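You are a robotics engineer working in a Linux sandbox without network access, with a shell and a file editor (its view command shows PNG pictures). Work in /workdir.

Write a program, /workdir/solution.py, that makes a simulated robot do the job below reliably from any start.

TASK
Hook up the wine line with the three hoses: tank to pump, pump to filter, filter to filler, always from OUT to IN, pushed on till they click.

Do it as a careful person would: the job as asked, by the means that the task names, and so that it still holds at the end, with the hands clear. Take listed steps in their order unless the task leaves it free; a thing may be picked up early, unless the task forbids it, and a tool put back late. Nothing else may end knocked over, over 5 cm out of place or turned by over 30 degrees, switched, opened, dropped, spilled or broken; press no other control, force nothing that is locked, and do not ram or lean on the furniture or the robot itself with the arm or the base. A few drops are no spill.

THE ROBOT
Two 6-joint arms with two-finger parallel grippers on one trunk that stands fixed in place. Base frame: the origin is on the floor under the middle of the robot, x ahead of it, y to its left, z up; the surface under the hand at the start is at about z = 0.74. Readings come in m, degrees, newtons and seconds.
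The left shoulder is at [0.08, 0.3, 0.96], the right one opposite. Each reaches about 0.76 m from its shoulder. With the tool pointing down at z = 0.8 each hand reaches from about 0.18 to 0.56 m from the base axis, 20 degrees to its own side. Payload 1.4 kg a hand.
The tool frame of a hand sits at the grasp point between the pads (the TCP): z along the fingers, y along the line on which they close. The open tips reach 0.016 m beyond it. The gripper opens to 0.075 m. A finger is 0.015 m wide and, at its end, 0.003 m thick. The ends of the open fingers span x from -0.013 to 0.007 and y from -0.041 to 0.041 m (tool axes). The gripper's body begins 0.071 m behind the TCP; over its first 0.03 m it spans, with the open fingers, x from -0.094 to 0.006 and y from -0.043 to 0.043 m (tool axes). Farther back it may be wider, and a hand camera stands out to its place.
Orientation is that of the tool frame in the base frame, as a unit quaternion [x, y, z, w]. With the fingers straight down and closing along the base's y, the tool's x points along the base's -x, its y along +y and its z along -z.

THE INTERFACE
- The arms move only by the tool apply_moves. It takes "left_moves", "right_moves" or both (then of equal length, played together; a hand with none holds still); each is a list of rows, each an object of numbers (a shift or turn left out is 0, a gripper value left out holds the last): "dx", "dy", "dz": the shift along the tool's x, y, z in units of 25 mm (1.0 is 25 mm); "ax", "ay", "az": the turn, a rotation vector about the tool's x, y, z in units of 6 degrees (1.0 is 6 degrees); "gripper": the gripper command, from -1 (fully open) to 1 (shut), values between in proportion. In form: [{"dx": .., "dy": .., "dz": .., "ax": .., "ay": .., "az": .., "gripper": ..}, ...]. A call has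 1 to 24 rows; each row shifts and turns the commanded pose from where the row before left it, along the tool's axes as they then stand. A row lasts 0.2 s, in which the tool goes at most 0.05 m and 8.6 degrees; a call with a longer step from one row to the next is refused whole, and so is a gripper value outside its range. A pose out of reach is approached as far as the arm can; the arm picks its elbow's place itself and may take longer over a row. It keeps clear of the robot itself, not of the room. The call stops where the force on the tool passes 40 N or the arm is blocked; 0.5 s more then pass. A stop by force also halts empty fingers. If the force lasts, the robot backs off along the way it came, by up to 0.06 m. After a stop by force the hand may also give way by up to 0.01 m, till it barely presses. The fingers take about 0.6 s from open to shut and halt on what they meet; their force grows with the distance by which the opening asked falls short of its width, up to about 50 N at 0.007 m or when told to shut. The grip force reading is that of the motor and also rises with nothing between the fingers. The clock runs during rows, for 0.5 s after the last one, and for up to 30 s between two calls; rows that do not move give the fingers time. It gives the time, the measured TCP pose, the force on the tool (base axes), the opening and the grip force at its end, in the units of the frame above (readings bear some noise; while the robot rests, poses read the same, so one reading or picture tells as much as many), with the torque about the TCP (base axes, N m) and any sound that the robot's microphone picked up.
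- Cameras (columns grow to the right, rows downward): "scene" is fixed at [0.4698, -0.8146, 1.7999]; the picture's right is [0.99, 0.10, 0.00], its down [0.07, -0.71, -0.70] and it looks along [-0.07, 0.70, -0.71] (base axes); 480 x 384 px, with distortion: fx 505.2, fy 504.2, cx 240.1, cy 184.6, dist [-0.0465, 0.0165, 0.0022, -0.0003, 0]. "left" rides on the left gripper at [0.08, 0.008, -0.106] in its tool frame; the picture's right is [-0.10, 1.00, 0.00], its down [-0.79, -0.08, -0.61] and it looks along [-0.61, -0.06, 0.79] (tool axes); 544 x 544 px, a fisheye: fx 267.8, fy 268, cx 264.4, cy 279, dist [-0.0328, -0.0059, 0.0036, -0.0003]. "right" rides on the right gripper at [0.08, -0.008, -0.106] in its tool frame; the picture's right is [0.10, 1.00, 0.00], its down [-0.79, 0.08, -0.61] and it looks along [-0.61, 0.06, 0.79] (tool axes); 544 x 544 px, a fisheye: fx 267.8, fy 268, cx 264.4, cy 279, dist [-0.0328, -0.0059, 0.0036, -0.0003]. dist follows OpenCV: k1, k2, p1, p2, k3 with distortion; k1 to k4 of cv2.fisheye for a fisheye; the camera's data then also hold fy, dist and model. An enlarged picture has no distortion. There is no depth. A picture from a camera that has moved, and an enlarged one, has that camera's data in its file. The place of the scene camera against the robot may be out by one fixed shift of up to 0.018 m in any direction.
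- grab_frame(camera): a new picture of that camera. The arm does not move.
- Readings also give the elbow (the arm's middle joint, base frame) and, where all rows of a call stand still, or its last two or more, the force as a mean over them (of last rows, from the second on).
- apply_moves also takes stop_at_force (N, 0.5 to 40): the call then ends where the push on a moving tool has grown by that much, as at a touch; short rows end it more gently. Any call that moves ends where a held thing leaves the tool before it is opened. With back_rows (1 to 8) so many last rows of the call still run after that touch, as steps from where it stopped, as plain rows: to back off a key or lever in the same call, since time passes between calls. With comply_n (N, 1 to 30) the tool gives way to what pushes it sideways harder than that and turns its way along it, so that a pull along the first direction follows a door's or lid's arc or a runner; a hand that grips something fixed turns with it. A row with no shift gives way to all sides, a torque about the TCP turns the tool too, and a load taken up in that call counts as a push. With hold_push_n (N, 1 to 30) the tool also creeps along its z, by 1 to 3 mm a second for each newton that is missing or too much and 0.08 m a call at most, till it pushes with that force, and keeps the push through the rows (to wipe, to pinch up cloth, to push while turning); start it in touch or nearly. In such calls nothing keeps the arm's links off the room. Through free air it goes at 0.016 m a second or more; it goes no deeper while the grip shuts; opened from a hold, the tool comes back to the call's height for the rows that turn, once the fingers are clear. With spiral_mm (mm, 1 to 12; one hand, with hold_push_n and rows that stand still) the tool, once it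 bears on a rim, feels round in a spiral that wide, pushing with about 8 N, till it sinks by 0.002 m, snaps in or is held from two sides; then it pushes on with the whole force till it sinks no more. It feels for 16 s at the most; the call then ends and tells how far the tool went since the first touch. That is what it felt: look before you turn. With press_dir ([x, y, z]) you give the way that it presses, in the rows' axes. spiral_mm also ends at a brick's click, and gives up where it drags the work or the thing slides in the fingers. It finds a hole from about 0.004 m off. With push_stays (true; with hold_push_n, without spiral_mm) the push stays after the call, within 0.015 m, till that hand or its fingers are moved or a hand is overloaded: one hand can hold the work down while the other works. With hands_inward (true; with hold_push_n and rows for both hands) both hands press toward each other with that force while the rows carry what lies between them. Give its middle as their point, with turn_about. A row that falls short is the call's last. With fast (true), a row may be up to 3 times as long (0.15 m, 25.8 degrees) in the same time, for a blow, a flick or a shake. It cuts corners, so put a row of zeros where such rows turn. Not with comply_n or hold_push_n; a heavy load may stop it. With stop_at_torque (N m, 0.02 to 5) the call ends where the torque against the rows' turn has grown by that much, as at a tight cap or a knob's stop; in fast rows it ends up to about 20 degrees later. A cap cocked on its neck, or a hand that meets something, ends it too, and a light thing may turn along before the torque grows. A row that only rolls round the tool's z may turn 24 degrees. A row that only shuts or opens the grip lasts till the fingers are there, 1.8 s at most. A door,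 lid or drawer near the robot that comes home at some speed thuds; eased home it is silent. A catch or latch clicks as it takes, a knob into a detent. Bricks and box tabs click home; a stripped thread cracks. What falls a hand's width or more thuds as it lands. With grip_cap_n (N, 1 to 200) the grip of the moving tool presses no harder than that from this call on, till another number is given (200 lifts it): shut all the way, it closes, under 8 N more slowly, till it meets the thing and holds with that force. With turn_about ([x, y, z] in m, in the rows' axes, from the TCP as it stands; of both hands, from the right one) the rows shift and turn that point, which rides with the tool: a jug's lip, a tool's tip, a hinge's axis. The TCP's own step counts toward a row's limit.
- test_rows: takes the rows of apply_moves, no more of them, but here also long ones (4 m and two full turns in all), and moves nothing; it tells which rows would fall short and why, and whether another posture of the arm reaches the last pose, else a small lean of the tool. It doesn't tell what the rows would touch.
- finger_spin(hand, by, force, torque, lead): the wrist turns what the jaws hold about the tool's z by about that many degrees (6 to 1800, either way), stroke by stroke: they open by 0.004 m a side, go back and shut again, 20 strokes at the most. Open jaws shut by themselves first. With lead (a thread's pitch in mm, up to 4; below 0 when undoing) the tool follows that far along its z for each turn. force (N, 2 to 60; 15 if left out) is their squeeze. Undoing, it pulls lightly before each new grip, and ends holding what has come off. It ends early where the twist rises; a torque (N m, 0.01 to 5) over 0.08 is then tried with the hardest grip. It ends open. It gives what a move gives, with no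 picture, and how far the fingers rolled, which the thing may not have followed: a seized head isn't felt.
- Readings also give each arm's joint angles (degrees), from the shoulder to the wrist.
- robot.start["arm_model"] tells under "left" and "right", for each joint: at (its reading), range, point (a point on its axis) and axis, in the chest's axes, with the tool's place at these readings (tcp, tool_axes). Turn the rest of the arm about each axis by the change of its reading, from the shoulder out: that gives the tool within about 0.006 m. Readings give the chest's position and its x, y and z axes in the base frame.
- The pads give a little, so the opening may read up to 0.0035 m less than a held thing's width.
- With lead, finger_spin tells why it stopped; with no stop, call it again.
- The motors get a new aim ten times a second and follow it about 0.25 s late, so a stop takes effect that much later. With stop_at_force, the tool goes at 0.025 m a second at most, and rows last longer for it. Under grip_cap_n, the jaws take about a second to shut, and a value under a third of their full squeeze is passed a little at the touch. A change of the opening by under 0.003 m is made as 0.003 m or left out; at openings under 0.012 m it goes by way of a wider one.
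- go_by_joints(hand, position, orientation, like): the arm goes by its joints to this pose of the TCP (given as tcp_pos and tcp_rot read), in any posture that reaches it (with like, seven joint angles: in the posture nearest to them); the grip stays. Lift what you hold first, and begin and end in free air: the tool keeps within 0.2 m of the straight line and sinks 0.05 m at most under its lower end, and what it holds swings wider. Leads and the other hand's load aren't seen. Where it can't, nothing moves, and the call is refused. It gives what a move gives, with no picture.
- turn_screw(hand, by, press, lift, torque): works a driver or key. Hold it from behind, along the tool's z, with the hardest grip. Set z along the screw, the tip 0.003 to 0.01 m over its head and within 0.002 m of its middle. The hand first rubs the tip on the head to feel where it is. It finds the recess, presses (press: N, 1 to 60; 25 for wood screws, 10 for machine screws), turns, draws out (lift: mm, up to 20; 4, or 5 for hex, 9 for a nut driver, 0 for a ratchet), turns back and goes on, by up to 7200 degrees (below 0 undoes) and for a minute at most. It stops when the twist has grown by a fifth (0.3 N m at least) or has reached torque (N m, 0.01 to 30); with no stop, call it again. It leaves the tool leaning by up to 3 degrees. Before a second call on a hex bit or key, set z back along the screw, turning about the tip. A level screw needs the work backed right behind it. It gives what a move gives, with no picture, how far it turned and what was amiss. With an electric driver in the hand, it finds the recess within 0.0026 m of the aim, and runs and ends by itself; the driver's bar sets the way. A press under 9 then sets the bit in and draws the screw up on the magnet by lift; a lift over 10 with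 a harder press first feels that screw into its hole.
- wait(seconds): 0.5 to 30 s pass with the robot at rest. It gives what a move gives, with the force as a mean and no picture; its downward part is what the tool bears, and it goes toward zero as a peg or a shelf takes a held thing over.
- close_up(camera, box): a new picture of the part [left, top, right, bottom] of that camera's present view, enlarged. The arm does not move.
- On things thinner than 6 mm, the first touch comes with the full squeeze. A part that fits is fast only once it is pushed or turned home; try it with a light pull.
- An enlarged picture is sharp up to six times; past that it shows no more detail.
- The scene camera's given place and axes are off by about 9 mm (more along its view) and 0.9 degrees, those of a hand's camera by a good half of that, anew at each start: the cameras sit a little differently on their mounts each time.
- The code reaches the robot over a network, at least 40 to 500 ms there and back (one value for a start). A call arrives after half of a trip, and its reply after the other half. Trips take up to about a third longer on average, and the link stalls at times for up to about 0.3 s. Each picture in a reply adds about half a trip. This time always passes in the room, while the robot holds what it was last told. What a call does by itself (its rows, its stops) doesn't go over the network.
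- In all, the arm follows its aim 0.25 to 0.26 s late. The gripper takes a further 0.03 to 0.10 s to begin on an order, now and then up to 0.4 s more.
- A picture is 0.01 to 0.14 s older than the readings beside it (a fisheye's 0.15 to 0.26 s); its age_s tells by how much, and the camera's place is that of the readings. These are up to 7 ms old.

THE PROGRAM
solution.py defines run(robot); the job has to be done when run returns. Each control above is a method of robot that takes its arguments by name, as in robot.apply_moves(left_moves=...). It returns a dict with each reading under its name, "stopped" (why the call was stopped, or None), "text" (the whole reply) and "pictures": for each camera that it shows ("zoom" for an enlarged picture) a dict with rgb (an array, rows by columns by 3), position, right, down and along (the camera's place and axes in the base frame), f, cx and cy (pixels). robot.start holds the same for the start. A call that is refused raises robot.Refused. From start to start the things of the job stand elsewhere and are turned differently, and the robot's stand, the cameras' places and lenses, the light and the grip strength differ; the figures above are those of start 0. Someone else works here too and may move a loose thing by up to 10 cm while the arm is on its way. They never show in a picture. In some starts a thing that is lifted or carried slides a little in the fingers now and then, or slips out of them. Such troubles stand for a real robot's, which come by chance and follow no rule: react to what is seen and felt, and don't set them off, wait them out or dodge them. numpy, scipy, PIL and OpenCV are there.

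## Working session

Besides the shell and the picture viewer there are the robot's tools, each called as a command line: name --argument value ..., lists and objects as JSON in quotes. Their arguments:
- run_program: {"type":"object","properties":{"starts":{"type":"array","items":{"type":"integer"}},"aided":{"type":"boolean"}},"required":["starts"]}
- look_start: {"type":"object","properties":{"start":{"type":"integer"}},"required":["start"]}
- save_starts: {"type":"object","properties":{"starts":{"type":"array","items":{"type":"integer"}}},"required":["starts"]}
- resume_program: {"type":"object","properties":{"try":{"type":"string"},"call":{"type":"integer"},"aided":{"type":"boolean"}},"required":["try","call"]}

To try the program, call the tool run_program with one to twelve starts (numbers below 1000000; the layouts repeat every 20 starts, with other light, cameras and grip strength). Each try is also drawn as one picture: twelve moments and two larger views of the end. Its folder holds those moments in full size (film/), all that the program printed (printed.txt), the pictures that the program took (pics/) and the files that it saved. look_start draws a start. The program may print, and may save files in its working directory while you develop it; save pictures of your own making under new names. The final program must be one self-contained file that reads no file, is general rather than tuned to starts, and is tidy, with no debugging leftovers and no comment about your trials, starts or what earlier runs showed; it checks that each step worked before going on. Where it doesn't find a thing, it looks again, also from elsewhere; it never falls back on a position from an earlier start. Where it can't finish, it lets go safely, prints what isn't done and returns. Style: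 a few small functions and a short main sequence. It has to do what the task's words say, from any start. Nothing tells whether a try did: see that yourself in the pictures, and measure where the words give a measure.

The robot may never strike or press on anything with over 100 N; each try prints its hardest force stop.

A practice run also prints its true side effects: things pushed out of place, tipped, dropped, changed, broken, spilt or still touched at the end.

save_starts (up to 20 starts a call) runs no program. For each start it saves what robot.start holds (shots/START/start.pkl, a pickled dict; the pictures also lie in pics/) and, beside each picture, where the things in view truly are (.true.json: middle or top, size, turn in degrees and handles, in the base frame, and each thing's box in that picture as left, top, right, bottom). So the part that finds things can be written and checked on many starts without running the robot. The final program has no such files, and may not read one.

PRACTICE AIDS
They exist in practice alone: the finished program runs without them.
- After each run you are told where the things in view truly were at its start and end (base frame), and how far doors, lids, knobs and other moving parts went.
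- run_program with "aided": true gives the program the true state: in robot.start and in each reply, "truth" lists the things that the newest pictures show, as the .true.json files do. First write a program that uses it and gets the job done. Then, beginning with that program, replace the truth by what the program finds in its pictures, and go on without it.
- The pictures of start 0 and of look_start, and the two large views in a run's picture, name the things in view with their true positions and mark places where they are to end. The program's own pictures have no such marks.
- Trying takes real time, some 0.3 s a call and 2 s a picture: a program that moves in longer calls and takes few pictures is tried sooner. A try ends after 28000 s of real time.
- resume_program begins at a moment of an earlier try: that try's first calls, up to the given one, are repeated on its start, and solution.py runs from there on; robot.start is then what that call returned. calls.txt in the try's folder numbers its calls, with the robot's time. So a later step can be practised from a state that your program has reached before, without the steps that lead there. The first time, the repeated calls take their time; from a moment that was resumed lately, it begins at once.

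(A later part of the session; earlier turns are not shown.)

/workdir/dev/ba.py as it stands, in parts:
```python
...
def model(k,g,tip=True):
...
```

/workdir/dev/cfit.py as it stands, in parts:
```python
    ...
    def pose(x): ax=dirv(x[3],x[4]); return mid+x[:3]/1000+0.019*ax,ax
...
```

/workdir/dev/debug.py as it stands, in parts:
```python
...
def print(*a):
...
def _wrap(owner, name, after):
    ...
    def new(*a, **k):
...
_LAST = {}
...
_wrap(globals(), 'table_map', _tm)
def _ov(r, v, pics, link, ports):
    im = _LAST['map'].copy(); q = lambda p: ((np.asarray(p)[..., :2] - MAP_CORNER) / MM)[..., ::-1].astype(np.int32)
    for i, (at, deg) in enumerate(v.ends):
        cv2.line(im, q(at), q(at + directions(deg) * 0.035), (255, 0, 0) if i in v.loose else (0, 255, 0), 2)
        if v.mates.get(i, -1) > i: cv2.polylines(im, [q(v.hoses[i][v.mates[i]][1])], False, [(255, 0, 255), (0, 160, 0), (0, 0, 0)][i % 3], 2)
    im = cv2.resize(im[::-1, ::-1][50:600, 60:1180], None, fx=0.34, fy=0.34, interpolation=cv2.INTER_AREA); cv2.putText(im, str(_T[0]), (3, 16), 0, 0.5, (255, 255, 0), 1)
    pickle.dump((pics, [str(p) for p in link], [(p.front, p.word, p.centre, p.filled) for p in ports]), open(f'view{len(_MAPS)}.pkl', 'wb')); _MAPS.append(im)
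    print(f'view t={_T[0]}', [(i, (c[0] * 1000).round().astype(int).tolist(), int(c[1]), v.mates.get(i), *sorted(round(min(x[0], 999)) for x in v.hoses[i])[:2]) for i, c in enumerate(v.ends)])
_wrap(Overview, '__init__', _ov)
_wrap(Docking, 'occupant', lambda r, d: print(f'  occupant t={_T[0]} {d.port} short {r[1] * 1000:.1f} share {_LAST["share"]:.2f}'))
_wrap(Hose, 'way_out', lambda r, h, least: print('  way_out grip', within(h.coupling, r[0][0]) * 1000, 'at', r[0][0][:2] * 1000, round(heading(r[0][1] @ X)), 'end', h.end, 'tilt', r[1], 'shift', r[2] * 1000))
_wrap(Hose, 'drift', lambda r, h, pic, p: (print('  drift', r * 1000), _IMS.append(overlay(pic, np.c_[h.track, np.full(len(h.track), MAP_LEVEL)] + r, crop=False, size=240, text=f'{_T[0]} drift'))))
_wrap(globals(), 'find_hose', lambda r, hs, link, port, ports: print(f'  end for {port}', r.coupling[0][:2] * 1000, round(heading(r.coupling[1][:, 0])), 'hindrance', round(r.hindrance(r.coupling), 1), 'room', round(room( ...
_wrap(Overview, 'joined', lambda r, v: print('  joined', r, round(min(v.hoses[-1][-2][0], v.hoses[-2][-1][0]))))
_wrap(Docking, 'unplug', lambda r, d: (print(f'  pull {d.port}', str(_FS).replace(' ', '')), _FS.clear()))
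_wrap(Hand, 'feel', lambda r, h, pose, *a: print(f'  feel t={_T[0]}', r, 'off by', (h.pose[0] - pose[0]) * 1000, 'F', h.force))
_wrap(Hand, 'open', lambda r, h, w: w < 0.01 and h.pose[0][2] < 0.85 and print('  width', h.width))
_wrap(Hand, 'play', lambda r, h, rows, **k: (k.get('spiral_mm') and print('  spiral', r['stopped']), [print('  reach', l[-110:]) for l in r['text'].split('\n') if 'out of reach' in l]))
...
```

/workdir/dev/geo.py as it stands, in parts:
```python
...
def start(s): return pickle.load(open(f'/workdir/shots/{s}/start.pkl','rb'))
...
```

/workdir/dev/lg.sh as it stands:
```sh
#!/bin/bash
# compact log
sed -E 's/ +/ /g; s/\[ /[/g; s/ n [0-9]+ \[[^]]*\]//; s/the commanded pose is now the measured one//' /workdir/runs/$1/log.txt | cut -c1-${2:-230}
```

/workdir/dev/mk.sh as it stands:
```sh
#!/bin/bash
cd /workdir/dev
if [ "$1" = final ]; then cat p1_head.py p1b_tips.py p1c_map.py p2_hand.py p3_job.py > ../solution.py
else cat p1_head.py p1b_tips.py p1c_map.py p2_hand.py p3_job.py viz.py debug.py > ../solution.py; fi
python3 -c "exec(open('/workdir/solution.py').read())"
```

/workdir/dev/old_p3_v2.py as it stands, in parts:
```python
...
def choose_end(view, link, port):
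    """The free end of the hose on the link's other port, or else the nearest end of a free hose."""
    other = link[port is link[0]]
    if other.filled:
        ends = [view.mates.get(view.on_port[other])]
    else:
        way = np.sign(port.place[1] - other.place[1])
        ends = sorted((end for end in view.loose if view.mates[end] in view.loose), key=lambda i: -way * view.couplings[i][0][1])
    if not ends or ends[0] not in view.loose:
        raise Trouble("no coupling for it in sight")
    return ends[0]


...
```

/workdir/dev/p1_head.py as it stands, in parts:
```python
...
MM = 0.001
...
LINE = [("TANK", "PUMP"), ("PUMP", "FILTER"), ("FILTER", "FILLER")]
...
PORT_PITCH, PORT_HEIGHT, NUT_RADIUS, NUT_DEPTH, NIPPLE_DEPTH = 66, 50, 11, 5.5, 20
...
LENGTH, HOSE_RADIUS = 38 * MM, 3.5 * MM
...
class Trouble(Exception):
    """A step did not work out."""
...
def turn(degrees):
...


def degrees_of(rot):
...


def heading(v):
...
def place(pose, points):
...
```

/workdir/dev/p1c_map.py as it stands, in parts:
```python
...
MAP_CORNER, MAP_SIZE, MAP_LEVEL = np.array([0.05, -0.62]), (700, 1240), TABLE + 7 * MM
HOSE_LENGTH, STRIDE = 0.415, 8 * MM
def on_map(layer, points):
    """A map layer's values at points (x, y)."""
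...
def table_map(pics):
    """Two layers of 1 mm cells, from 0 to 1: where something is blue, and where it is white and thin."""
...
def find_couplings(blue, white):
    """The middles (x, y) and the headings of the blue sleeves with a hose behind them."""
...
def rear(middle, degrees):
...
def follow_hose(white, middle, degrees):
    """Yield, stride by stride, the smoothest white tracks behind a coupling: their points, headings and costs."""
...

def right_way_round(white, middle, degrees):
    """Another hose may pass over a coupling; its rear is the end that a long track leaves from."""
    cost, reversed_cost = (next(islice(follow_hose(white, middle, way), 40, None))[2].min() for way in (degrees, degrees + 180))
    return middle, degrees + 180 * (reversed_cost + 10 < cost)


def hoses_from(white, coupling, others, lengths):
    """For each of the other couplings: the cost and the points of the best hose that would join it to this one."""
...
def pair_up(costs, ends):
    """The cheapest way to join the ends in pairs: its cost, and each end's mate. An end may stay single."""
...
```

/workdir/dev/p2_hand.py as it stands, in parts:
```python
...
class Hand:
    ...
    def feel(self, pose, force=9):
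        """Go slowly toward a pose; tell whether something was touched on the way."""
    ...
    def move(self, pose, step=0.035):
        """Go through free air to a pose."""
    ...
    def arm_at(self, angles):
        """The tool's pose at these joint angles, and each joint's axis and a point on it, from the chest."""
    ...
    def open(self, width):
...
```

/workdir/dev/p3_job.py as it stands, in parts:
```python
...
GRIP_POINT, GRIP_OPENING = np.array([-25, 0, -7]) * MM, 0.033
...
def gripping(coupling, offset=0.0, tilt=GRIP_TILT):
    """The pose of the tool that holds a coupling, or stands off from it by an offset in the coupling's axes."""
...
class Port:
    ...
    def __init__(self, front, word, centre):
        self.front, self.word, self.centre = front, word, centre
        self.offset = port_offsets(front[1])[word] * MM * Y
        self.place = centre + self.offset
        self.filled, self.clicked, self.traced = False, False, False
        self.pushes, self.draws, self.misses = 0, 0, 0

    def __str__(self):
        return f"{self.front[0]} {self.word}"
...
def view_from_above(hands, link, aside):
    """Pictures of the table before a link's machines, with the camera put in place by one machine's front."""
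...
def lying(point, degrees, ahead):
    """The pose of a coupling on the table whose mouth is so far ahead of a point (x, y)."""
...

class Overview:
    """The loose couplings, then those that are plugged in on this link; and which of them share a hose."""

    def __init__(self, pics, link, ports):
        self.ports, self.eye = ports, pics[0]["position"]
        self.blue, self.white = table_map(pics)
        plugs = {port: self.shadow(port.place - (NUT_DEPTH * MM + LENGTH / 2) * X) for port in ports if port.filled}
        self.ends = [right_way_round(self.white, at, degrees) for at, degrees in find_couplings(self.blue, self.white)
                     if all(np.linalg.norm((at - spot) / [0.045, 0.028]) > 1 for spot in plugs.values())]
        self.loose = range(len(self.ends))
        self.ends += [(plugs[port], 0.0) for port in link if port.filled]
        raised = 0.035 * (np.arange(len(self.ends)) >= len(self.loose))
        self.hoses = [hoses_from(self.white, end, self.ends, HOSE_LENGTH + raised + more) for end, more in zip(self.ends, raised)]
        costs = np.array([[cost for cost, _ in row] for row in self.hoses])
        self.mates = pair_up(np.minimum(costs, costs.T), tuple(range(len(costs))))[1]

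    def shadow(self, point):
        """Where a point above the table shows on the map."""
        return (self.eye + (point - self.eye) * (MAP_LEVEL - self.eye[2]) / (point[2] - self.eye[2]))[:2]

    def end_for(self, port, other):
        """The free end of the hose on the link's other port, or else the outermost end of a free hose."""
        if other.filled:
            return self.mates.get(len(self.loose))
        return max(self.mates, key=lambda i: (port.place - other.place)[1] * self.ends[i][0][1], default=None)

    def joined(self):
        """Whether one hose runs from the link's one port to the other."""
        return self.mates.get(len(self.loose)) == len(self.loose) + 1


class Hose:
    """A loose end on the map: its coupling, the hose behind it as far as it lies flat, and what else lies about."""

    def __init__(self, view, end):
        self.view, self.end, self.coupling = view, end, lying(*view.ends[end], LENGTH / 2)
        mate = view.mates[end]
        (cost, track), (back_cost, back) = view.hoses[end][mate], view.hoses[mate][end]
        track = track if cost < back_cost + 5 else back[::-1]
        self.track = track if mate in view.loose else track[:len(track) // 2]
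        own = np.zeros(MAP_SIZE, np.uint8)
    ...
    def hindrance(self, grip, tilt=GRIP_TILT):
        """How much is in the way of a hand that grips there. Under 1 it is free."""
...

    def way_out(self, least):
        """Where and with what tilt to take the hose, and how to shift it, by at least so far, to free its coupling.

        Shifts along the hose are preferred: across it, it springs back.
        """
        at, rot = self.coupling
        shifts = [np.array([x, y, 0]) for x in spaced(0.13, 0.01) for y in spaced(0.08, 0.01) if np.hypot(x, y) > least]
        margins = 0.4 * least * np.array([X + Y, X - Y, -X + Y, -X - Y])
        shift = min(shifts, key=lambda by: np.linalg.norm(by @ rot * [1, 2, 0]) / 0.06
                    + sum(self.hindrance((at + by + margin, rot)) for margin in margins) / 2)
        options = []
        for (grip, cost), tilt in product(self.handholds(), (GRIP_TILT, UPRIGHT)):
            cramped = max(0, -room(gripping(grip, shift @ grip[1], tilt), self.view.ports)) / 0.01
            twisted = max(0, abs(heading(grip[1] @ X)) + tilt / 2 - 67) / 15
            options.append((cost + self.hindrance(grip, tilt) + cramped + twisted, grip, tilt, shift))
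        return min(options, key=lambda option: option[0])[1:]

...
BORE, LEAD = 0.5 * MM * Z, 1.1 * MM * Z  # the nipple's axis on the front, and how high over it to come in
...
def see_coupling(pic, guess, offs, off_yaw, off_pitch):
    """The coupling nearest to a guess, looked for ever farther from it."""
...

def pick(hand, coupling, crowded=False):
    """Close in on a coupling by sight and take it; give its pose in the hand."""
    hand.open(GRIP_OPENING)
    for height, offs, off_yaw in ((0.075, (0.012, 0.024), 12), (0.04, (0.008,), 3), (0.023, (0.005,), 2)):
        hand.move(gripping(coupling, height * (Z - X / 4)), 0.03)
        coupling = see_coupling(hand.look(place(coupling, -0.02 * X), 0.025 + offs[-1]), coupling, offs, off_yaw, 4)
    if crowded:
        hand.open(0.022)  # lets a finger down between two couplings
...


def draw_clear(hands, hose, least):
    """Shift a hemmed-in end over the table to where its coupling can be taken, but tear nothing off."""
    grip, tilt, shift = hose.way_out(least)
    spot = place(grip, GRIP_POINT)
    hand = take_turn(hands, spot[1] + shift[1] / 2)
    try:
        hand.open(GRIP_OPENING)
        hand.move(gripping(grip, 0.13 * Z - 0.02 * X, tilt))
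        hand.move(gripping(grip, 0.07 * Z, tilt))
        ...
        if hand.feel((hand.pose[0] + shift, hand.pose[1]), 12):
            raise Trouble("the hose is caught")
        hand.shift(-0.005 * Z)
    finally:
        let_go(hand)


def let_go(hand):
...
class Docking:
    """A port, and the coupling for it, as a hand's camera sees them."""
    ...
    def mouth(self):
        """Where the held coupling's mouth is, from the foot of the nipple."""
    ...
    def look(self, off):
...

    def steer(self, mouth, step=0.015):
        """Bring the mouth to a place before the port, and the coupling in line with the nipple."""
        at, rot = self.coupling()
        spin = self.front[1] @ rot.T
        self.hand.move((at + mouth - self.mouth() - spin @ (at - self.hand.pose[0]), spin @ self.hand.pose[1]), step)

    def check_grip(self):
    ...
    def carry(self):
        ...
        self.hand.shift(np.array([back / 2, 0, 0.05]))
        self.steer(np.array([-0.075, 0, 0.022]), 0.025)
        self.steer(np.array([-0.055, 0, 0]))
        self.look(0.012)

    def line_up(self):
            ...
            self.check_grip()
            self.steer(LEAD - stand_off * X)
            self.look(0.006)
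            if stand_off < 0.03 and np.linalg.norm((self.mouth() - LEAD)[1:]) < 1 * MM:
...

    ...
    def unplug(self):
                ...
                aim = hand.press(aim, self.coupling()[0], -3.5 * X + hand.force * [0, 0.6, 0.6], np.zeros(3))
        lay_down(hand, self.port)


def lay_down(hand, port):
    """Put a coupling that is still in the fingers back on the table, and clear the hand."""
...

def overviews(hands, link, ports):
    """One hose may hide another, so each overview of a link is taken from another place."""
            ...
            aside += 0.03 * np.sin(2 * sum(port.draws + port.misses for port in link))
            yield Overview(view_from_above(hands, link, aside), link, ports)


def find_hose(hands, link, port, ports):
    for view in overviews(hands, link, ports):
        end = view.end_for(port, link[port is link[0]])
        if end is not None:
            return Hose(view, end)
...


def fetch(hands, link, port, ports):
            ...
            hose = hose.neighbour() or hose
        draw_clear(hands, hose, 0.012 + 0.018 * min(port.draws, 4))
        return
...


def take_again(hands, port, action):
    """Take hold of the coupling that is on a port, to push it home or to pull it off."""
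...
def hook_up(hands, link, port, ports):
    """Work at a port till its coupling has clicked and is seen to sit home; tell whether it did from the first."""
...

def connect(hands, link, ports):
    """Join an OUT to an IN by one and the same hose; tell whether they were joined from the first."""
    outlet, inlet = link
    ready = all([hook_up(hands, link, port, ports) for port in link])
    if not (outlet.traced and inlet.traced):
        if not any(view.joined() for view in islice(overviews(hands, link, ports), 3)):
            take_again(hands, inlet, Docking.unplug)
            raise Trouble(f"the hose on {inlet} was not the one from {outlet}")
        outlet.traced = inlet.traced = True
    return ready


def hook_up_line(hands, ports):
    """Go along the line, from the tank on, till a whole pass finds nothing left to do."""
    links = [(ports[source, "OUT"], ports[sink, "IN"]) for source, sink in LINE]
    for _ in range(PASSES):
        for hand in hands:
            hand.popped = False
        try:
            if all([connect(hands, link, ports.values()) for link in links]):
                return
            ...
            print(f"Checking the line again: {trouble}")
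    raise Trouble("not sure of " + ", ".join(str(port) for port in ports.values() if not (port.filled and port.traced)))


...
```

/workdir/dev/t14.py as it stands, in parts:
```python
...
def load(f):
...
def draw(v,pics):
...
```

```bash
cd /workdir; dev/lg.sh 034_start59 220 | grep "^view\|joined\|end for\|way_out\|feel\|^[A-Z]\|pop\|!.*stopped=s" | head -60
```

```text
view t=58.1 [(0, [368, 256], 4, 1, 6, 297), (1, [384, 84], 4, 0, 6, 335), (2, [438, -28], 0, 5, 7, 14), (3, [432, -244], -28, 4, 10, 14), (4, [360, -402], -32, 3, 9, 11), (5, [410, -194], 8, 2, 6, 11)]
 end for TANK OUT [387. 257.3] 4 hindrance 0.7 room 24
 feel t=92.0 True off by [-0.1 1.4 -0.6] F [-2.8 -1.5 4. ]
view t=177.3 [(0, [388, 84], -16, 5, 5, 329), (1, [440, -26], 0, 4, 8, 14), (2, [434, -242], -28, 3, 7, 13), (3, [362, -398], -32, 2, 8, 11), (4, [412, -192], 8, 1, 7, 11), (5, [518, 273], 0, 0, 5, 394)]
 end for PUMP IN [406.3 78.8] -16 hindrance 0.1 room 46
 feel t=209.7 False off by [-1.6 -1.2 -0.7] F [-1.8 1. 5.1]
 feel t=291.3 False off by [0.6 1.1 0.6] F [-1.1 -0.1 1.6]
view t=336.6 [(0, [438, -28], 0, 3, 7, 13), (1, [432, -244], -28, 2, 8, 12), (2, [358, -400], -32, 1, 7, 11), (3, [410, -194], 12, 0, 7, 10), (4, [518, 280], 0, 5, 6, 39), (5, [520, 13], 0, 4, 6, 400)]
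 joined True 6
view t=362.4 [(0, [442, -24], 0, 1, 7, 12), (1, [416, -192], 4, 0, 6, 10), (2, [364, -398], -32, 3, 7, 10), (3, [434, -240], -32, 2, 7, 11)]
 end for PUMP OUT [461. -24.] 0 hindrance 0.0 room 33
 feel t=394.9 False off by [-0.4 -0.5 0.6] F [-0.9 0.4 2.1]
view t=466.6 [(0, [428, -200], -24, 3, 4, 10), (1, [360, -398], -52, 2, 7, 10), (2, [432, -242], -56, 1, 8, 8), (3, [520, 111], 0, 0, 5, 9)]
 end for FILTER IN [445.4 -207.7] -24 hindrance 1.5 room 34
 way_out grip [-137.8 23.2 0. ] at [328.9 -130.5] -71 end 0 tilt -8 shift [20. 30. 0.]
 feel t=488.5 True off by [-0.7 1.3 7.4] F [2.3 -0.9 0.8]
 feel t=496.3 False off by [0.9 -1.3 0.9] F [-2.2 -2.5 0.7]
view t=511.6 [(0, [352, -366], -56, 1, 7, 9), (1, [428, -230], -68, 0, 7, 8), (2, [430, -190], -40, 3, 5, 10), (3, [520, 118], 0, 2, 5, 10)]
 end for FILTER IN [444.6 -202.2] -40 hindrance 1.6 room 22
 way_out grip [-153.9 -45.3 0. ] at [335.5 -121.9] 26 end 1 tilt -8 shift [-10. -50. 0.]
 feel t=533.9 True off by [0.3 -0.3 9.7] F [2.6 1.3 2.4]
 feel t=542.1 False off by [-2.3 2.6 0.5] F [2.3 2. -1.6]
view t=556.5 [(0, [358, -372], -40, 1, 7, 10), (1, [452, -226], -44, 0, 6, 9), (2, [440, -188], -20, 3, 5, 10), (3, [520, 116], 0, 2, 6, 9)]
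 end for FILTER IN [457.9 -194.5] -20 hindrance 1.6 room 25
 feel t=585.5 True off by [-0.7 -0.1 4.4] F [-2.1 1.8 3.3]
FILTER IN: the fingers do not get round the coupling
view t=598.1 [(0, [358, -372], -40, 1, 7, 10), (1, [452, -232], -48, 0, 6, 8), (2, [442, -194], -24, 3, 5, 9), (3, [520, 112], 0, 2, 5, 9)]
 end for FILTER IN [459.4 -201.7] -24 hindrance 1.6 room 20
 way_out grip [-130.5 19. 0. ] at [347.9 -131.3] -60 end 2 tilt -8 shift [-40. 60. 0.]
 feel t=621.4 True off by [0.9 1.5 7.9] F [2.2 -0.8 1. ]
 feel t=629.5 False off by [0.3 -1. 0.6] F [2.1 -0.2 -2.2]
view t=644.8 [(0, [406, -130], -24, 3, 5, 9), (1, [416, -168], -48, 2, 6, 8), (2, [350, -334], -48, 1, 6, 9), (3, [520, 111], 0, 0, 5, 9)]
 end for FILTER IN [423.4 -137.7] -24 hindrance 1.6 room 56
 feel t=673.8 True off by [-0. 3.2 3.8] F [-1.6 0.4 1.4]
view t=741.3 [(0, [346, -334], -52, 3, 5, 6), (1, [476, -168], -40, 2, 6, 7), (2, [520, 117], 0, 1, 6, 6), (3, [522, -131], 0, 0, 6, 7)]
 joined False 6
view t=758.7 [(0, [476, -168], -40, 2, 6, 7), (1, [346, -336], -52, 3, 6, 6), (2, [519, 101], 0, 0, 6, 7), (3, [521, -148], 0, 1, 6, 8)]
 joined False 6
view t=774.9 [(0, [346, -332], -52, 3, 6, 7), (1, [476, -168], -40, 2, 7, 7), (2, [522, 131], 0, 1, 7, 7), (3, [524, -117], 0, 0, 6, 7)]
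 joined False 7
 feel t=801.0 False off by [1. -0.6 -0.7] F [-2.8 -1.4 2.2]
 ! t=820.3 right stopped=None heard=pop F=[7.3, -2.8, 13.9]
Checking the line again: the hose on FILTER IN was not the one from PUMP OUT
view t=858.0 [(0, [346, -334], -52, 2, 8, 11), (1, [424, -152], -24, 3, 5, 8), (2, [440, -178], -36, 0, 13, 13), (3, [520, 116], 0, 1, 6, 14)]
 end for FILTER IN [441.4 -159.7] -24 hindrance 0.5 room 38
 feel t=884.0 False off by [-0.4 -1.5 0.7] F [-2.3 -1.8 3. ]
view t=955.6 [(0, [346, -334], -52, 3, 6, 6), (1, [472, -186], -52, 2, 6, 7), (2, [520, 117], 0, 1, 6, 6), (3, [522, -131], 0, 0, 6, 7)]
 joined False 6
view t=972.8 [(0, [472, -188], -52, 1, 5, 6), (1, [346, -336], -52, 0, 6, 7), (2, [520, 101], 0, 3, 5, 6), (3, [522, -147], 0, 2, 6, 8)]
 joined True 6
view t=994.8 [(0, [346, -330], -52, 1, 10, 337), (1, [472, -184], -52, 0, 10, 331)]
 end for FILTER OUT [483.7 -199. ] -52 hindrance 8.7 room -26
 way_out grip [-177.3 -74.5 0. ] at [315.9 -105.1] 42 end 1 tilt -8 shift [-40. -10. 0.]
 feel t=1014.4 True off by [-0.4 -0.2 9.8] F [0.9 0.9 2.1]
 feel t=1022.6 False off by [1.7 -1.4 0.1] F [3.6 1.5 -1.9]
view t=1037.5 [(0, [344, -324], -44, 1, 7, 335), (1, [450, -132], -36, 0, 8, 313)]
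 end for FILTER OUT [465.4 -143.2] -36 hindrance 14.0 room -37
 way_out grip [-157.2 -36.9 0. ] at [316.5 -80.6] 33 end 1 tilt -8 shift [-60. 20. 0.]
 feel t=1056.2 True off by [1. -0. 10.3] F [0.1 0.4 2.1]
 feel t=1064.4 False off by [0.1 0.3 0.8] F [2.4 2.9 -2.2]
```

```bash
cd /workdir; cat > dev/t22.py <<'E'
import pickle, numpy as np
exec(''.join(open('/workdir/dev/'+f).read() for f in 'p1_head.py p1b_tips.py p1c_map.py p2_hand.py p3_job.py'.split()))
from scipy.optimize import least_squares
S=pickle.load(open('/workdir/shots/1/start.pkl','rb'))
class R: start=S
h=Hand(R,'right'); print(h.model['point'][0], S['chest position'])
rng=np.array(h.model['range'],float); free=[0,1,3,4,5,6]
def ik(pose):
    def f(q):
        a=np.zeros(7); a[free]=q; (p,r),_=h.arm_at(a)
        return np.r_[(p+S['chest position']-pose[0])*1000, degrees_of(r.T@pose[1])*3]
    r=least_squares(f,np.array(h.model['at'])[free],bounds=rng[free].T,max_nfev=60)
    return np.linalg.norm(r.fun)<1.5
for x in (0.32,0.40,0.48):
  for y in (-0.4,-0.25,-0.1,0.05):
    az=heading([x-0.08,y+0.3]); out=[]
    for s in (-1,1):
        lim=None
        for rel in range(50,130,5):
            c=lying((x,y),az+s*rel,0.025)
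            if not (ik(gripping(c)) and ik(gripping(c,0.075*(Z-X/4)))): break
            lim=rel
        out.append(lim)
    print(x,y,round(az),out)
E
python3 dev/t22.py; grep -c caught runs/034_*/log.txt; grep -h "joint 6" runs/02[79]_*/log.txt runs/034_*/log.txt | wc -l
```

```text
[0.06, -0.3, -0.0409] [0.0001, -0.0001, 0.96]
0.32 -0.4 -23 [85, 90]
0.32 -0.25 12 [85, 85]
0.32 -0.1 40 [90, 90]
0.32 0.05 56 [95, 95]
0.4 -0.4 -17 [90, 95]
0.4 -0.25 9 [90, 90]
0.4 -0.1 32 [95, 90]
0.4 0.05 48 [90, 85]
0.48 -0.4 -14 [95, 95]
0.48 -0.25 7 [95, 95]
0.48 -0.1 27 [95, 90]
0.48 0.05 41 [75, 75]
runs/034_start23/log.txt:0
runs/034_start40/log.txt:0
runs/034_start41/log.txt:0
runs/034_start42/log.txt:5
runs/034_start45/log.txt:0
runs/034_start46/log.txt:0
runs/034_start48/log.txt:0
runs/034_start50/log.txt:0
runs/034_start52/log.txt:0
runs/034_start54/log.txt:0
runs/034_start59/log.txt:0
runs/034_start79/log.txt:0
26
```

```bash
cd /workdir; cat dev/t20.py | head -30; ls runs/*/view*.pkl | wc -l; nproc; python3 -c "
from PIL import Image
a=Image.open('runs/034_start54/maps.png'); b=Image.open('runs/034_start59/maps.png'); print(a.size,b.size)
im=Image.new('RGB',(1524,187*4)); im.paste(a.crop((0,187*2,1524,187*4)),(0,0)); im.paste(b.crop((0,187*2,1524,187*4)),(0,187*2)); im.save('/tmp/m.png')"
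```

```text
exec(open('/workdir/dev/t14.py').read().split("if __name__")[0]); import time
from multiprocessing import Pool
def one(f):
    pics,link,ports=load('/workdir/runs/'+f+'.pkl'); v=Overview(pics,link,ports); i=int(link[0].filled); h=Hose(v,v.end_for(link[i],link[1-i]))
    print(f,np.median(on_map(v.white,h.track)))
    c=q(place(h.coupling,-0.07*X))[0:2]; crop=lambda im: im[c[1]-110:c[1]+110,c[0]-90:c[0]+90][::-1,::-1]
    g=lambda a: np.dstack([(np.clip(a,0,1)*255).astype(np.uint8)]*3)
    return np.vstack([crop(draw(v,pics))[...,::-1],crop(g(v.white)),crop(g(h.others))])
if __name__=='__main__':
    with Pool(2) as p: ims=p.map(one,sys.argv[1:],1)
    cv2.imwrite('/workdir/view/m.png',cv2.resize(np.hstack(ims),None,fx=1.4,fy=1.4))
1034
2
(1524, 748) (1524, 935)
```

View /tmp/m.png

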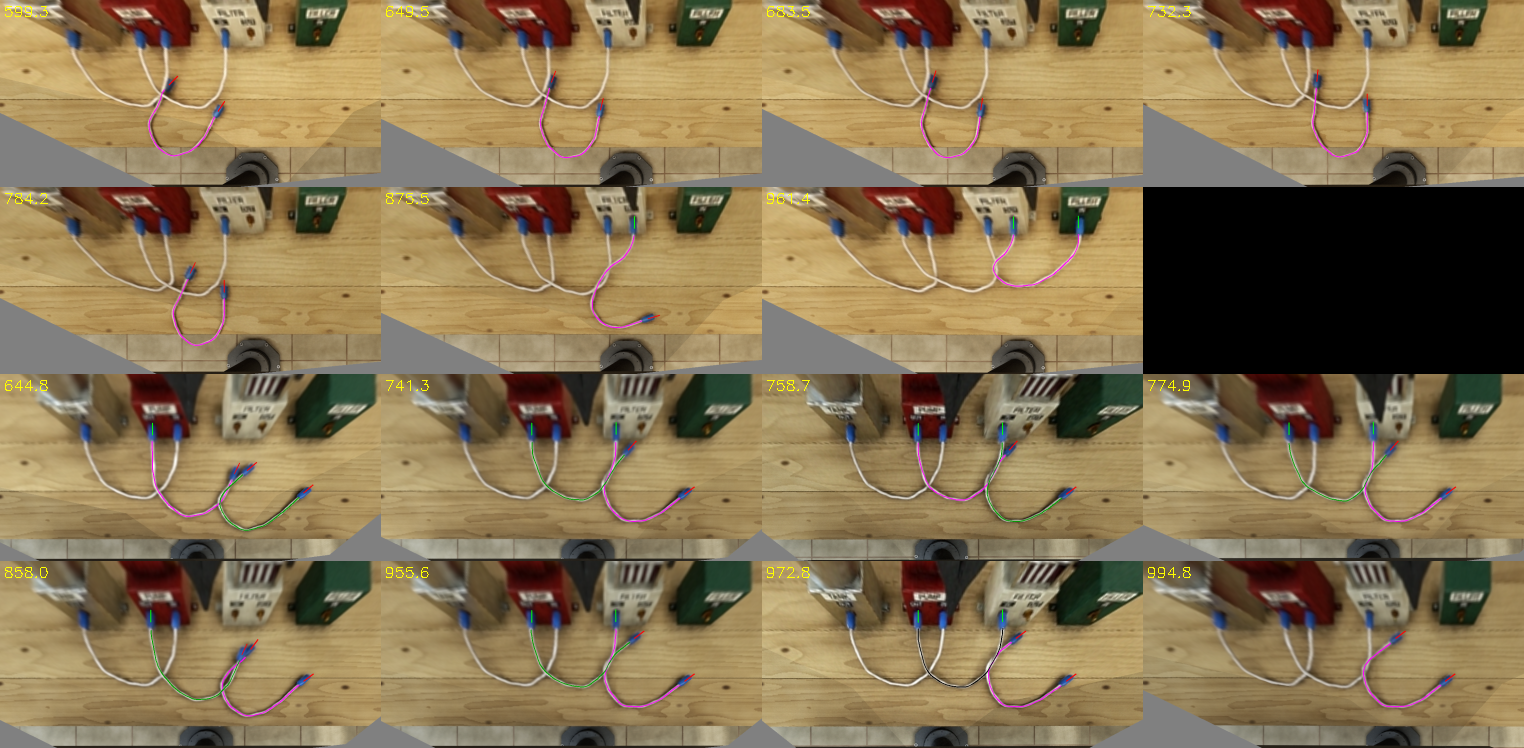

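```bash
cd /workdir; cp dev/p3_job.py dev/old_p3_v7.py; python3 - <<'E'
def sub(p, pairs):
    s=open(p).read()
    for a,b in pairs:
        assert s.count(a)==1,(p,a,s.count(a))
        s=s.replace(a,b)
    open(p,'w').write(s)

sub('/workdir/dev/p1c_map.py',[
('''def right_way_round(white, middle, degrees):
    """Another hose may pass over a coupling; its rear is the end that a long track leaves from."""
    cost, reversed_cost = (next(islice(follow_hose(white, middle, way), 40, None))[2].min() for way in (degrees, degrees + 180))
''','''def far_end(white, middle, degrees, length):
    """The cost of the best track of this length behind a coupling, and the coupling in which it would end."""
    tracks, headings, costs = next(islice(follow_hose(white, middle, degrees), round(length / STRIDE) - 1, None))
    best = costs.argmin()
    return costs[best], (rear(tracks[best, -1], headings[best] + 180), headings[best])


def right_way_round(white, middle, degrees):
    """Another hose may pass over a coupling; its rear is the end that a long track leaves from."""
    cost, reversed_cost = (far_end(white, middle, way, 0.33)[0] for way in (degrees, degrees + 180))
''')])

s=open('/workdir/dev/p3_job.py').read()
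a=s.index('class Overview:'); b=s.index('class Hose:')
s=s[:a]+'''class Overview:
    """The hoses' ends: first the given plugs, then the loose couplings; and which of them share a hose."""

    def __init__(self, pics, plugs, ports):
        self.plugs, self.ports, self.eye = plugs, ports, pics[0]["position"]
        self.blue, self.white = table_map(pics)
        spots = {port: self.shadow(port.place - (NUT_DEPTH * MM + LENGTH / 2) * X) for port in ports if port.filled}
        self.ends = [(spots[port], 0.0) for port in plugs]
        self.ends += [right_way_round(self.white, at, degrees) for at, degrees in find_couplings(self.blue, self.white)
                      if all(np.linalg.norm((at - spot) / [0.045, 0.028]) > 1 for spot in spots.values())]
        self.trace()

    def shadow(self, point):
        """Where a point above the table shows on the map."""
        return (self.eye + (point - self.eye) * (MAP_LEVEL - self.eye[2]) / (point[2] - self.eye[2]))[:2]

    def trace(self):
        self.loose = range(len(self.plugs), len(self.ends))
        self.raised = 0.035 * (np.arange(len(self.ends)) < len(self.plugs))  # a hose looks longer off the table
        self.hoses = [hoses_from(self.white, end, self.ends, HOSE_LENGTH + self.raised + more)
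                      for end, more in zip(self.ends, self.raised)]
        costs = np.array([[cost for cost, _ in row] for row in self.hoses])
        self.costs = np.minimum(costs, costs.T)
        self.mates = pair_up(self.costs, tuple(range(len(costs))))[1]

    def add_hidden_ends(self):
        """A coupling may lie unseen, as under a plug: it is where a hose with only one end runs out."""
        guesses = [far_end(self.white, *end, HOSE_LENGTH + more)
                   for i, (end, more) in enumerate(zip(self.ends, self.raised)) if i not in self.mates]
        hidden = [end for cost, end in guesses if cost < 20]
        if hidden:
            self.ends += hidden
            self.trace()

    def end_for(self, port, other):
        """The free end of the hose on the link's other port, or else the outermost end of a free hose."""
        if other.filled:
            return self.mates.get(self.plugs.index(other))
        return max(self.mates, key=lambda i: (port.place - other.place)[1] * self.ends[i][0][1], default=None)

    def evidence(self, link):
        """How strongly the view tells that one hose joins a link's ports, from -1 to 1."""
        pair, ends = [self.plugs.index(port) for port in link], range(len(self.ends))
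        together = self.costs[tuple(pair)] + pair_up(self.costs, tuple(end for end in ends if end not in pair))[0]
        costs = self.costs.copy()
        costs[pair, pair[::-1]] = np.inf
        return np.clip((pair_up(costs, tuple(ends))[0] - together) / 10, -1, 1)


'''+s[b:]
open('/workdir/dev/p3_job.py','w').write(s)

sub('/workdir/dev/p3_job.py',[
('''        self.pushes, self.draws, self.misses = 0, 0, 0
''','''        self.pushes, self.draws, self.misses = 0, 0, 0
        self.snags = []  # where a hose for it was taken and would not come
'''),
('''    def way_out(self, least):''','''    def way_out(self, least, snags):'''),
('''            options.append((cost + self.hindrance(grip, tilt) + cramped + twisted, grip, tilt, shift))
''','''            spot = place(grip, GRIP_POINT)
            barred = 0.7 * (on_map(self.others, np.linspace(spot, spot + shift, 40)).max() > 0.55)
            snagged = 2 * sum(np.linalg.norm(spot - snag) < 0.04 for snag in snags)
            options.append((cost + self.hindrance(grip, tilt) + cramped + twisted + barred + snagged, grip, tilt, shift))
'''),
('''def pick(hand, coupling, crowded=False):
    """Close in on a coupling by sight and take it; give its pose in the hand."""
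    hand.open(GRIP_OPENING)
    for height, offs, off_yaw in ((0.075, (0.012, 0.024), 12), (0.04, (0.008,), 3), (0.023, (0.005,), 2)):
        hand.move(gripping(coupling, height * (Z - X / 4)), 0.03)
        coupling = see_coupling(hand.look(place(coupling, -0.02 * X), 0.025 + offs[-1]), coupling, offs, off_yaw, 4)
''','''def turned_for(hand, coupling):
    """A coupling's pose, turned to where the wrist can follow; the fingers turn it so as they close."""
    spot = place(coupling, GRIP_POINT)
    twist = heading(coupling[1] @ X) - heading(spot - hand.model["point"][0])
    rot = turn((np.clip(twist, -82, 82) - twist) * Z) @ coupling[1]
    return spot - rot @ GRIP_POINT, rot


def pick(hand, coupling, crowded=False):
    """Close in on a coupling by sight and take it; give its pose in the hand."""
    hand.open(GRIP_OPENING)
    for height, offs, off_yaw in ((0.075, (0.012, 0.024), 12), (0.04, (0.008,), 3), (0.023, (0.005,), 2)):
        hand.move(gripping(turned_for(hand, coupling), height * (Z - X / 4)), 0.03)
        coupling = see_coupling(hand.look(place(coupling, -0.02 * X), 0.025 + offs[-1]), coupling, offs, off_yaw, 4)
    coupling = turned_for(hand, coupling)
'''),
('''def draw_clear(hands, hose, least):
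    """Shift a hemmed-in end over the table to where its coupling can be taken, but tear nothing off."""
    grip, tilt, shift = hose.way_out(least)
''','''def draw_clear(hands, hose, least, snags):
    """Shift a hemmed-in end over the table to where its coupling can be taken, but tear nothing off."""
    grip, tilt, shift = hose.way_out(least, snags)
'''),
('''            raise Trouble("the hose is caught")
        hand.shift(-0.005 * Z)
''','''            raise Trouble("the hose is caught")
        hand.shift(-0.005 * Z)
    except Trouble:
        snags.append(spot)
        raise
'''),
('''    def steer(self, mouth, step=0.015):
        """Bring the mouth to a place before the port, and the coupling in line with the nipple."""
        at, rot = self.coupling()
        spin = self.front[1] @ rot.T
        self.hand.move((at + mouth - self.mouth() - spin @ (at - self.hand.pose[0]), spin @ self.hand.pose[1]), step)
''','''    def tool_for(self, mouth):
        """The tool's pose with the mouth at a place before the port, and the coupling in line with the nipple."""
        at, rot = self.coupling()
        spin = self.front[1] @ rot.T
        return at + mouth - self.mouth() - spin @ (at - self.hand.pose[0]), spin @ self.hand.pose[1]
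'''),
('''        self.steer(np.array([-0.075, 0, 0.022]), 0.025)
        self.steer(np.array([-0.055, 0, 0]))
''','''        if self.hand.feel(self.tool_for(np.array([-0.075, 0, 0.022])), 22):
            raise Trouble("the hose is caught, or the coupling slipped out")
        self.hand.move(self.tool_for(-0.055 * X), 0.015)
'''),
('''            self.steer(LEAD - stand_off * X)
''','''            self.hand.move(self.tool_for(LEAD - stand_off * X), 0.015)
'''),
('''        lay_down(hand, self.port)


def lay_down''','''        self.port.filled = False
        lay_down(hand, self.port)


def lay_down'''),
('''def overviews(hands, link, ports):''','''def overviews(hands, link, plugs, ports):'''),
('''view_from_above(hands, link, aside), link, ports)''','''view_from_above(hands, link, aside), plugs, ports)'''),
('''    for view in overviews(hands, link, ports):
        end = view.end_for(port, link[port is link[0]])
''','''    other = link[port is link[0]]
    for view in overviews(hands, link, [other] * other.filled, ports):
        view.add_hidden_ends()
        end = view.end_for(port, other)
'''),
('''0.012 + 0.018 * min(port.draws, 4))''','''0.012 + 0.018 * min(port.draws, 4), port.snags)'''),
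('''def connect(hands, link, ports):
    """Join an OUT to an IN by one and the same hose; tell whether they were joined from the first."""
    outlet, inlet = link
    ready = all([hook_up(hands, link, port, ports) for port in link])
    if not (outlet.traced and inlet.traced):
        if not any(view.joined() for view in islice(overviews(hands, link, ports), 3)):
            take_again(hands, inlet, Docking.unplug)
            raise Trouble(f"the hose on {inlet} was not the one from {outlet}")
        outlet.traced = inlet.traced = True
    return ready
''','''def trace_link(hands, link, ports):
    """See whether one hose joins a link's ports; where it does not, pull off the plugs that are in doubt.

    Hoses that touch at a flat angle can't be told apart, so such a case waits till all are plugged in.
    """
    outlet, inlet = link
    outlet.traced = inlet.traced = False
    plugs, evidence = [port for port in ports if port.filled and not port.traced], 0
    for view in islice(overviews(hands, link, plugs, ports), 3):
        evidence += view.evidence(link)
        if evidence > 0.8:
            break
    low, high = (0, 0) if all(port.filled for port in ports) else (-1.5, 0.8)
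    outlet.traced = inlet.traced = evidence > high
    if evidence < low:
        for port in plugs[:0:-1]:
            take_again(hands, port, Docking.unplug)
        raise Trouble(f"the hose on {inlet} was not the one from {outlet}")


def connect(hands, link, ports):
    """Join an OUT to an IN by one and the same hose; tell whether that was done from the first."""
    ready = all([hook_up(hands, link, port, ports) for port in link])
    if not all(port.traced for port in link):
        trace_link(hands, link, ports)
    return ready and all(port.traced for port in link)
'''),
('''    links = [(ports[source, "OUT"], ports[sink, "IN"]) for source, sink in LINE]
''','''    links = [(ports[source, "OUT"], ports[sink, "IN"]) for source, sink in LINE]
    ports = [port for link in links for port in link]
'''),
('''connect(hands, link, ports.values())''','''connect(hands, link, ports)'''),
('''for port in ports.values() if not (port.filled and port.traced)''','''for port in ports if not (port.filled and port.traced)'''),
])
sub('/workdir/dev/debug.py',[
("def _ov(r, v, pics, link, ports):\n","def _ov(r, v):\n    pics, link, ports = _LAST['pics'], v.plugs, v.ports\n"),
("_wrap(Overview, '__init__', _ov)","_wrap(Overview, 'trace', _ov)"),
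("lambda r, h, least: print('  way_out","lambda r, h, *a: print('  way_out"),
("_wrap(Overview, 'joined', lambda r, v: print('  joined', r, round(min(v.hoses[-1][-2][0], v.hoses[-2][-1][0]))))","_wrap(Overview, 'evidence', lambda r, v, link: print(f'  joined {link[0]}', round(r, 2)))"),
("'F', h.force))\n_wrap(Hand, 'open'","'F', h.force, str(h.dbg['stopped'])[:90] if r and a else ''))\n_wrap(Hand, 'open'"),
])
E
dev/mk.sh; cat dev/t14.py | head -30; grep -h joined runs/02[79]_*/log.txt runs/034_*/log.txt | awk '{print $2}' | sort | uniq -c
```

```text
import sys,pickle
src=''.join(open('/workdir/dev/'+f).read() for f in 'p1_head.py p1b_tips.py p1c_map.py p2_hand.py p3_job.py'.split()); exec(src)
def load(f):
    pics,link,ps=pickle.load(open(f,'rb')); ports=[]
    for fr,w,c,fi in ps:
        p=Port(fr,w,c); p.filled=fi; ports.append(p)
    return pics,[[p for p in ports if str(p)==n][0] for n in link],ports
def rgbmap(pics):
    grid = np.dstack([*(np.indices(MAP_SIZE) * MM + MAP_CORNER[:, None, None]), np.full(MAP_SIZE, MAP_LEVEL)])
    rgb, inside = np.full((*MAP_SIZE, 3), 128, np.uint8), np.zeros(MAP_SIZE)
    for pic in pics:
        px = project(pic, grid); m = np.minimum(px, 543 - px).min(2); rgb[m > inside] = sample(pic['rgb'], px)[m > inside]; inside = np.maximum(inside, m)
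    return rgb
q = lambda p: ((np.asarray(p)[..., :2] - MAP_CORNER) / MM)[..., ::-1].astype(np.int32)
def draw(v,pics):
    im=rgbmap(pics)
    for i, (at, deg) in enumerate(v.ends):
        cv2.line(im, q(at), q(at + directions(deg) * 0.035), (255, 0, 0) if i in v.loose else (0, 255, 0), 2)
        if v.mates.get(i, -1) > i: cv2.polylines(im, [q(v.hoses[i][v.mates[i]][1])], False, [(255, 0, 255), (0, 160, 0), (0, 0, 0)][i % 3], 1)
    return im
if __name__=='__main__':
    pics,link,ports=load(sys.argv[1]); v=Overview(pics,link,ports)
    cv2.imwrite('/workdir/view/m.png',draw(v,pics)[::-1,::-1,::-1])
      5 False
     72 True
```

```bash
cd /workdir; cat > dev/t23.py <<'E'
exec(open('/workdir/dev/t14.py').read().split("if __name__")[0]); import glob,re
from multiprocessing import Pool
def one(f):
    pics,link,ports=load(f); plugs=[p for p in link if p.filled]; v=Overview(pics,plugs,ports); name=f[14:-4]
    if len(plugs)==2: return f'{name} evidence {v.evidence(link):.2f}',None
    n=len(v.ends); singles=[i for i in range(n) if i not in v.mates]
    if not singles: return None,None
    g=[far_end(v.white,*v.ends[i],HOSE_LENGTH+v.raised[i]) for i in singles]
    v.add_hidden_ends()
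    im=cv2.resize(draw(v,pics)[::-1,::-1][50:600,60:1180],None,fx=.34,fy=.34,interpolation=cv2.INTER_AREA); cv2.putText(im,name,(3,16),0,.5,(255,255,0),1)
    return f'{name} singles {[(v.ends[i][0]*1000).round().tolist() for i in singles]} -> {[(round(c),(e[0]*1000).round().tolist(),round(e[1])) for c,e in g]}',im
if __name__=='__main__':
    fs=[f for r in ('027','028','029','034') for f in sorted(glob.glob(f'/workdir/runs/{r}_*/view*.pkl'),key=lambda f:(f.split('view')[0],int(re.findall(r'view(\d+)',f)[0])))]
    fs=[f for f in fs if not ('034_start42' in f and int(re.findall(r'view(\d+)',f)[0]) not in (3,4,5,13,14,15,16,17,18,19,60,61,62)) and not ('029_start39' in f and int(re.findall(r'view(\d+)',f)[0])>25)]
    print(len(fs),flush=True); ims=[]
    with Pool(2) as p:
        for t,im in p.imap(one,fs):
            if t: print(t,flush=True)
            if im is not None: ims.append(im)
    pickle.dump(ims,open('/tmp/t23.pkl','wb'))
E
OMP_NUM_THREADS=1 python3 dev/t23.py > /tmp/t23.txt 2>&1; head -1 /tmp/t23.txt; grep -c "evidence 1.00" /tmp/t23.txt; grep -v "evidence 1.00" /tmp/t23.txt | cut -c1-170
```

```text
Still running in the background as job /tmp/bash_jobs.1000/0f85e7af3bf8 (pid 8988).
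```

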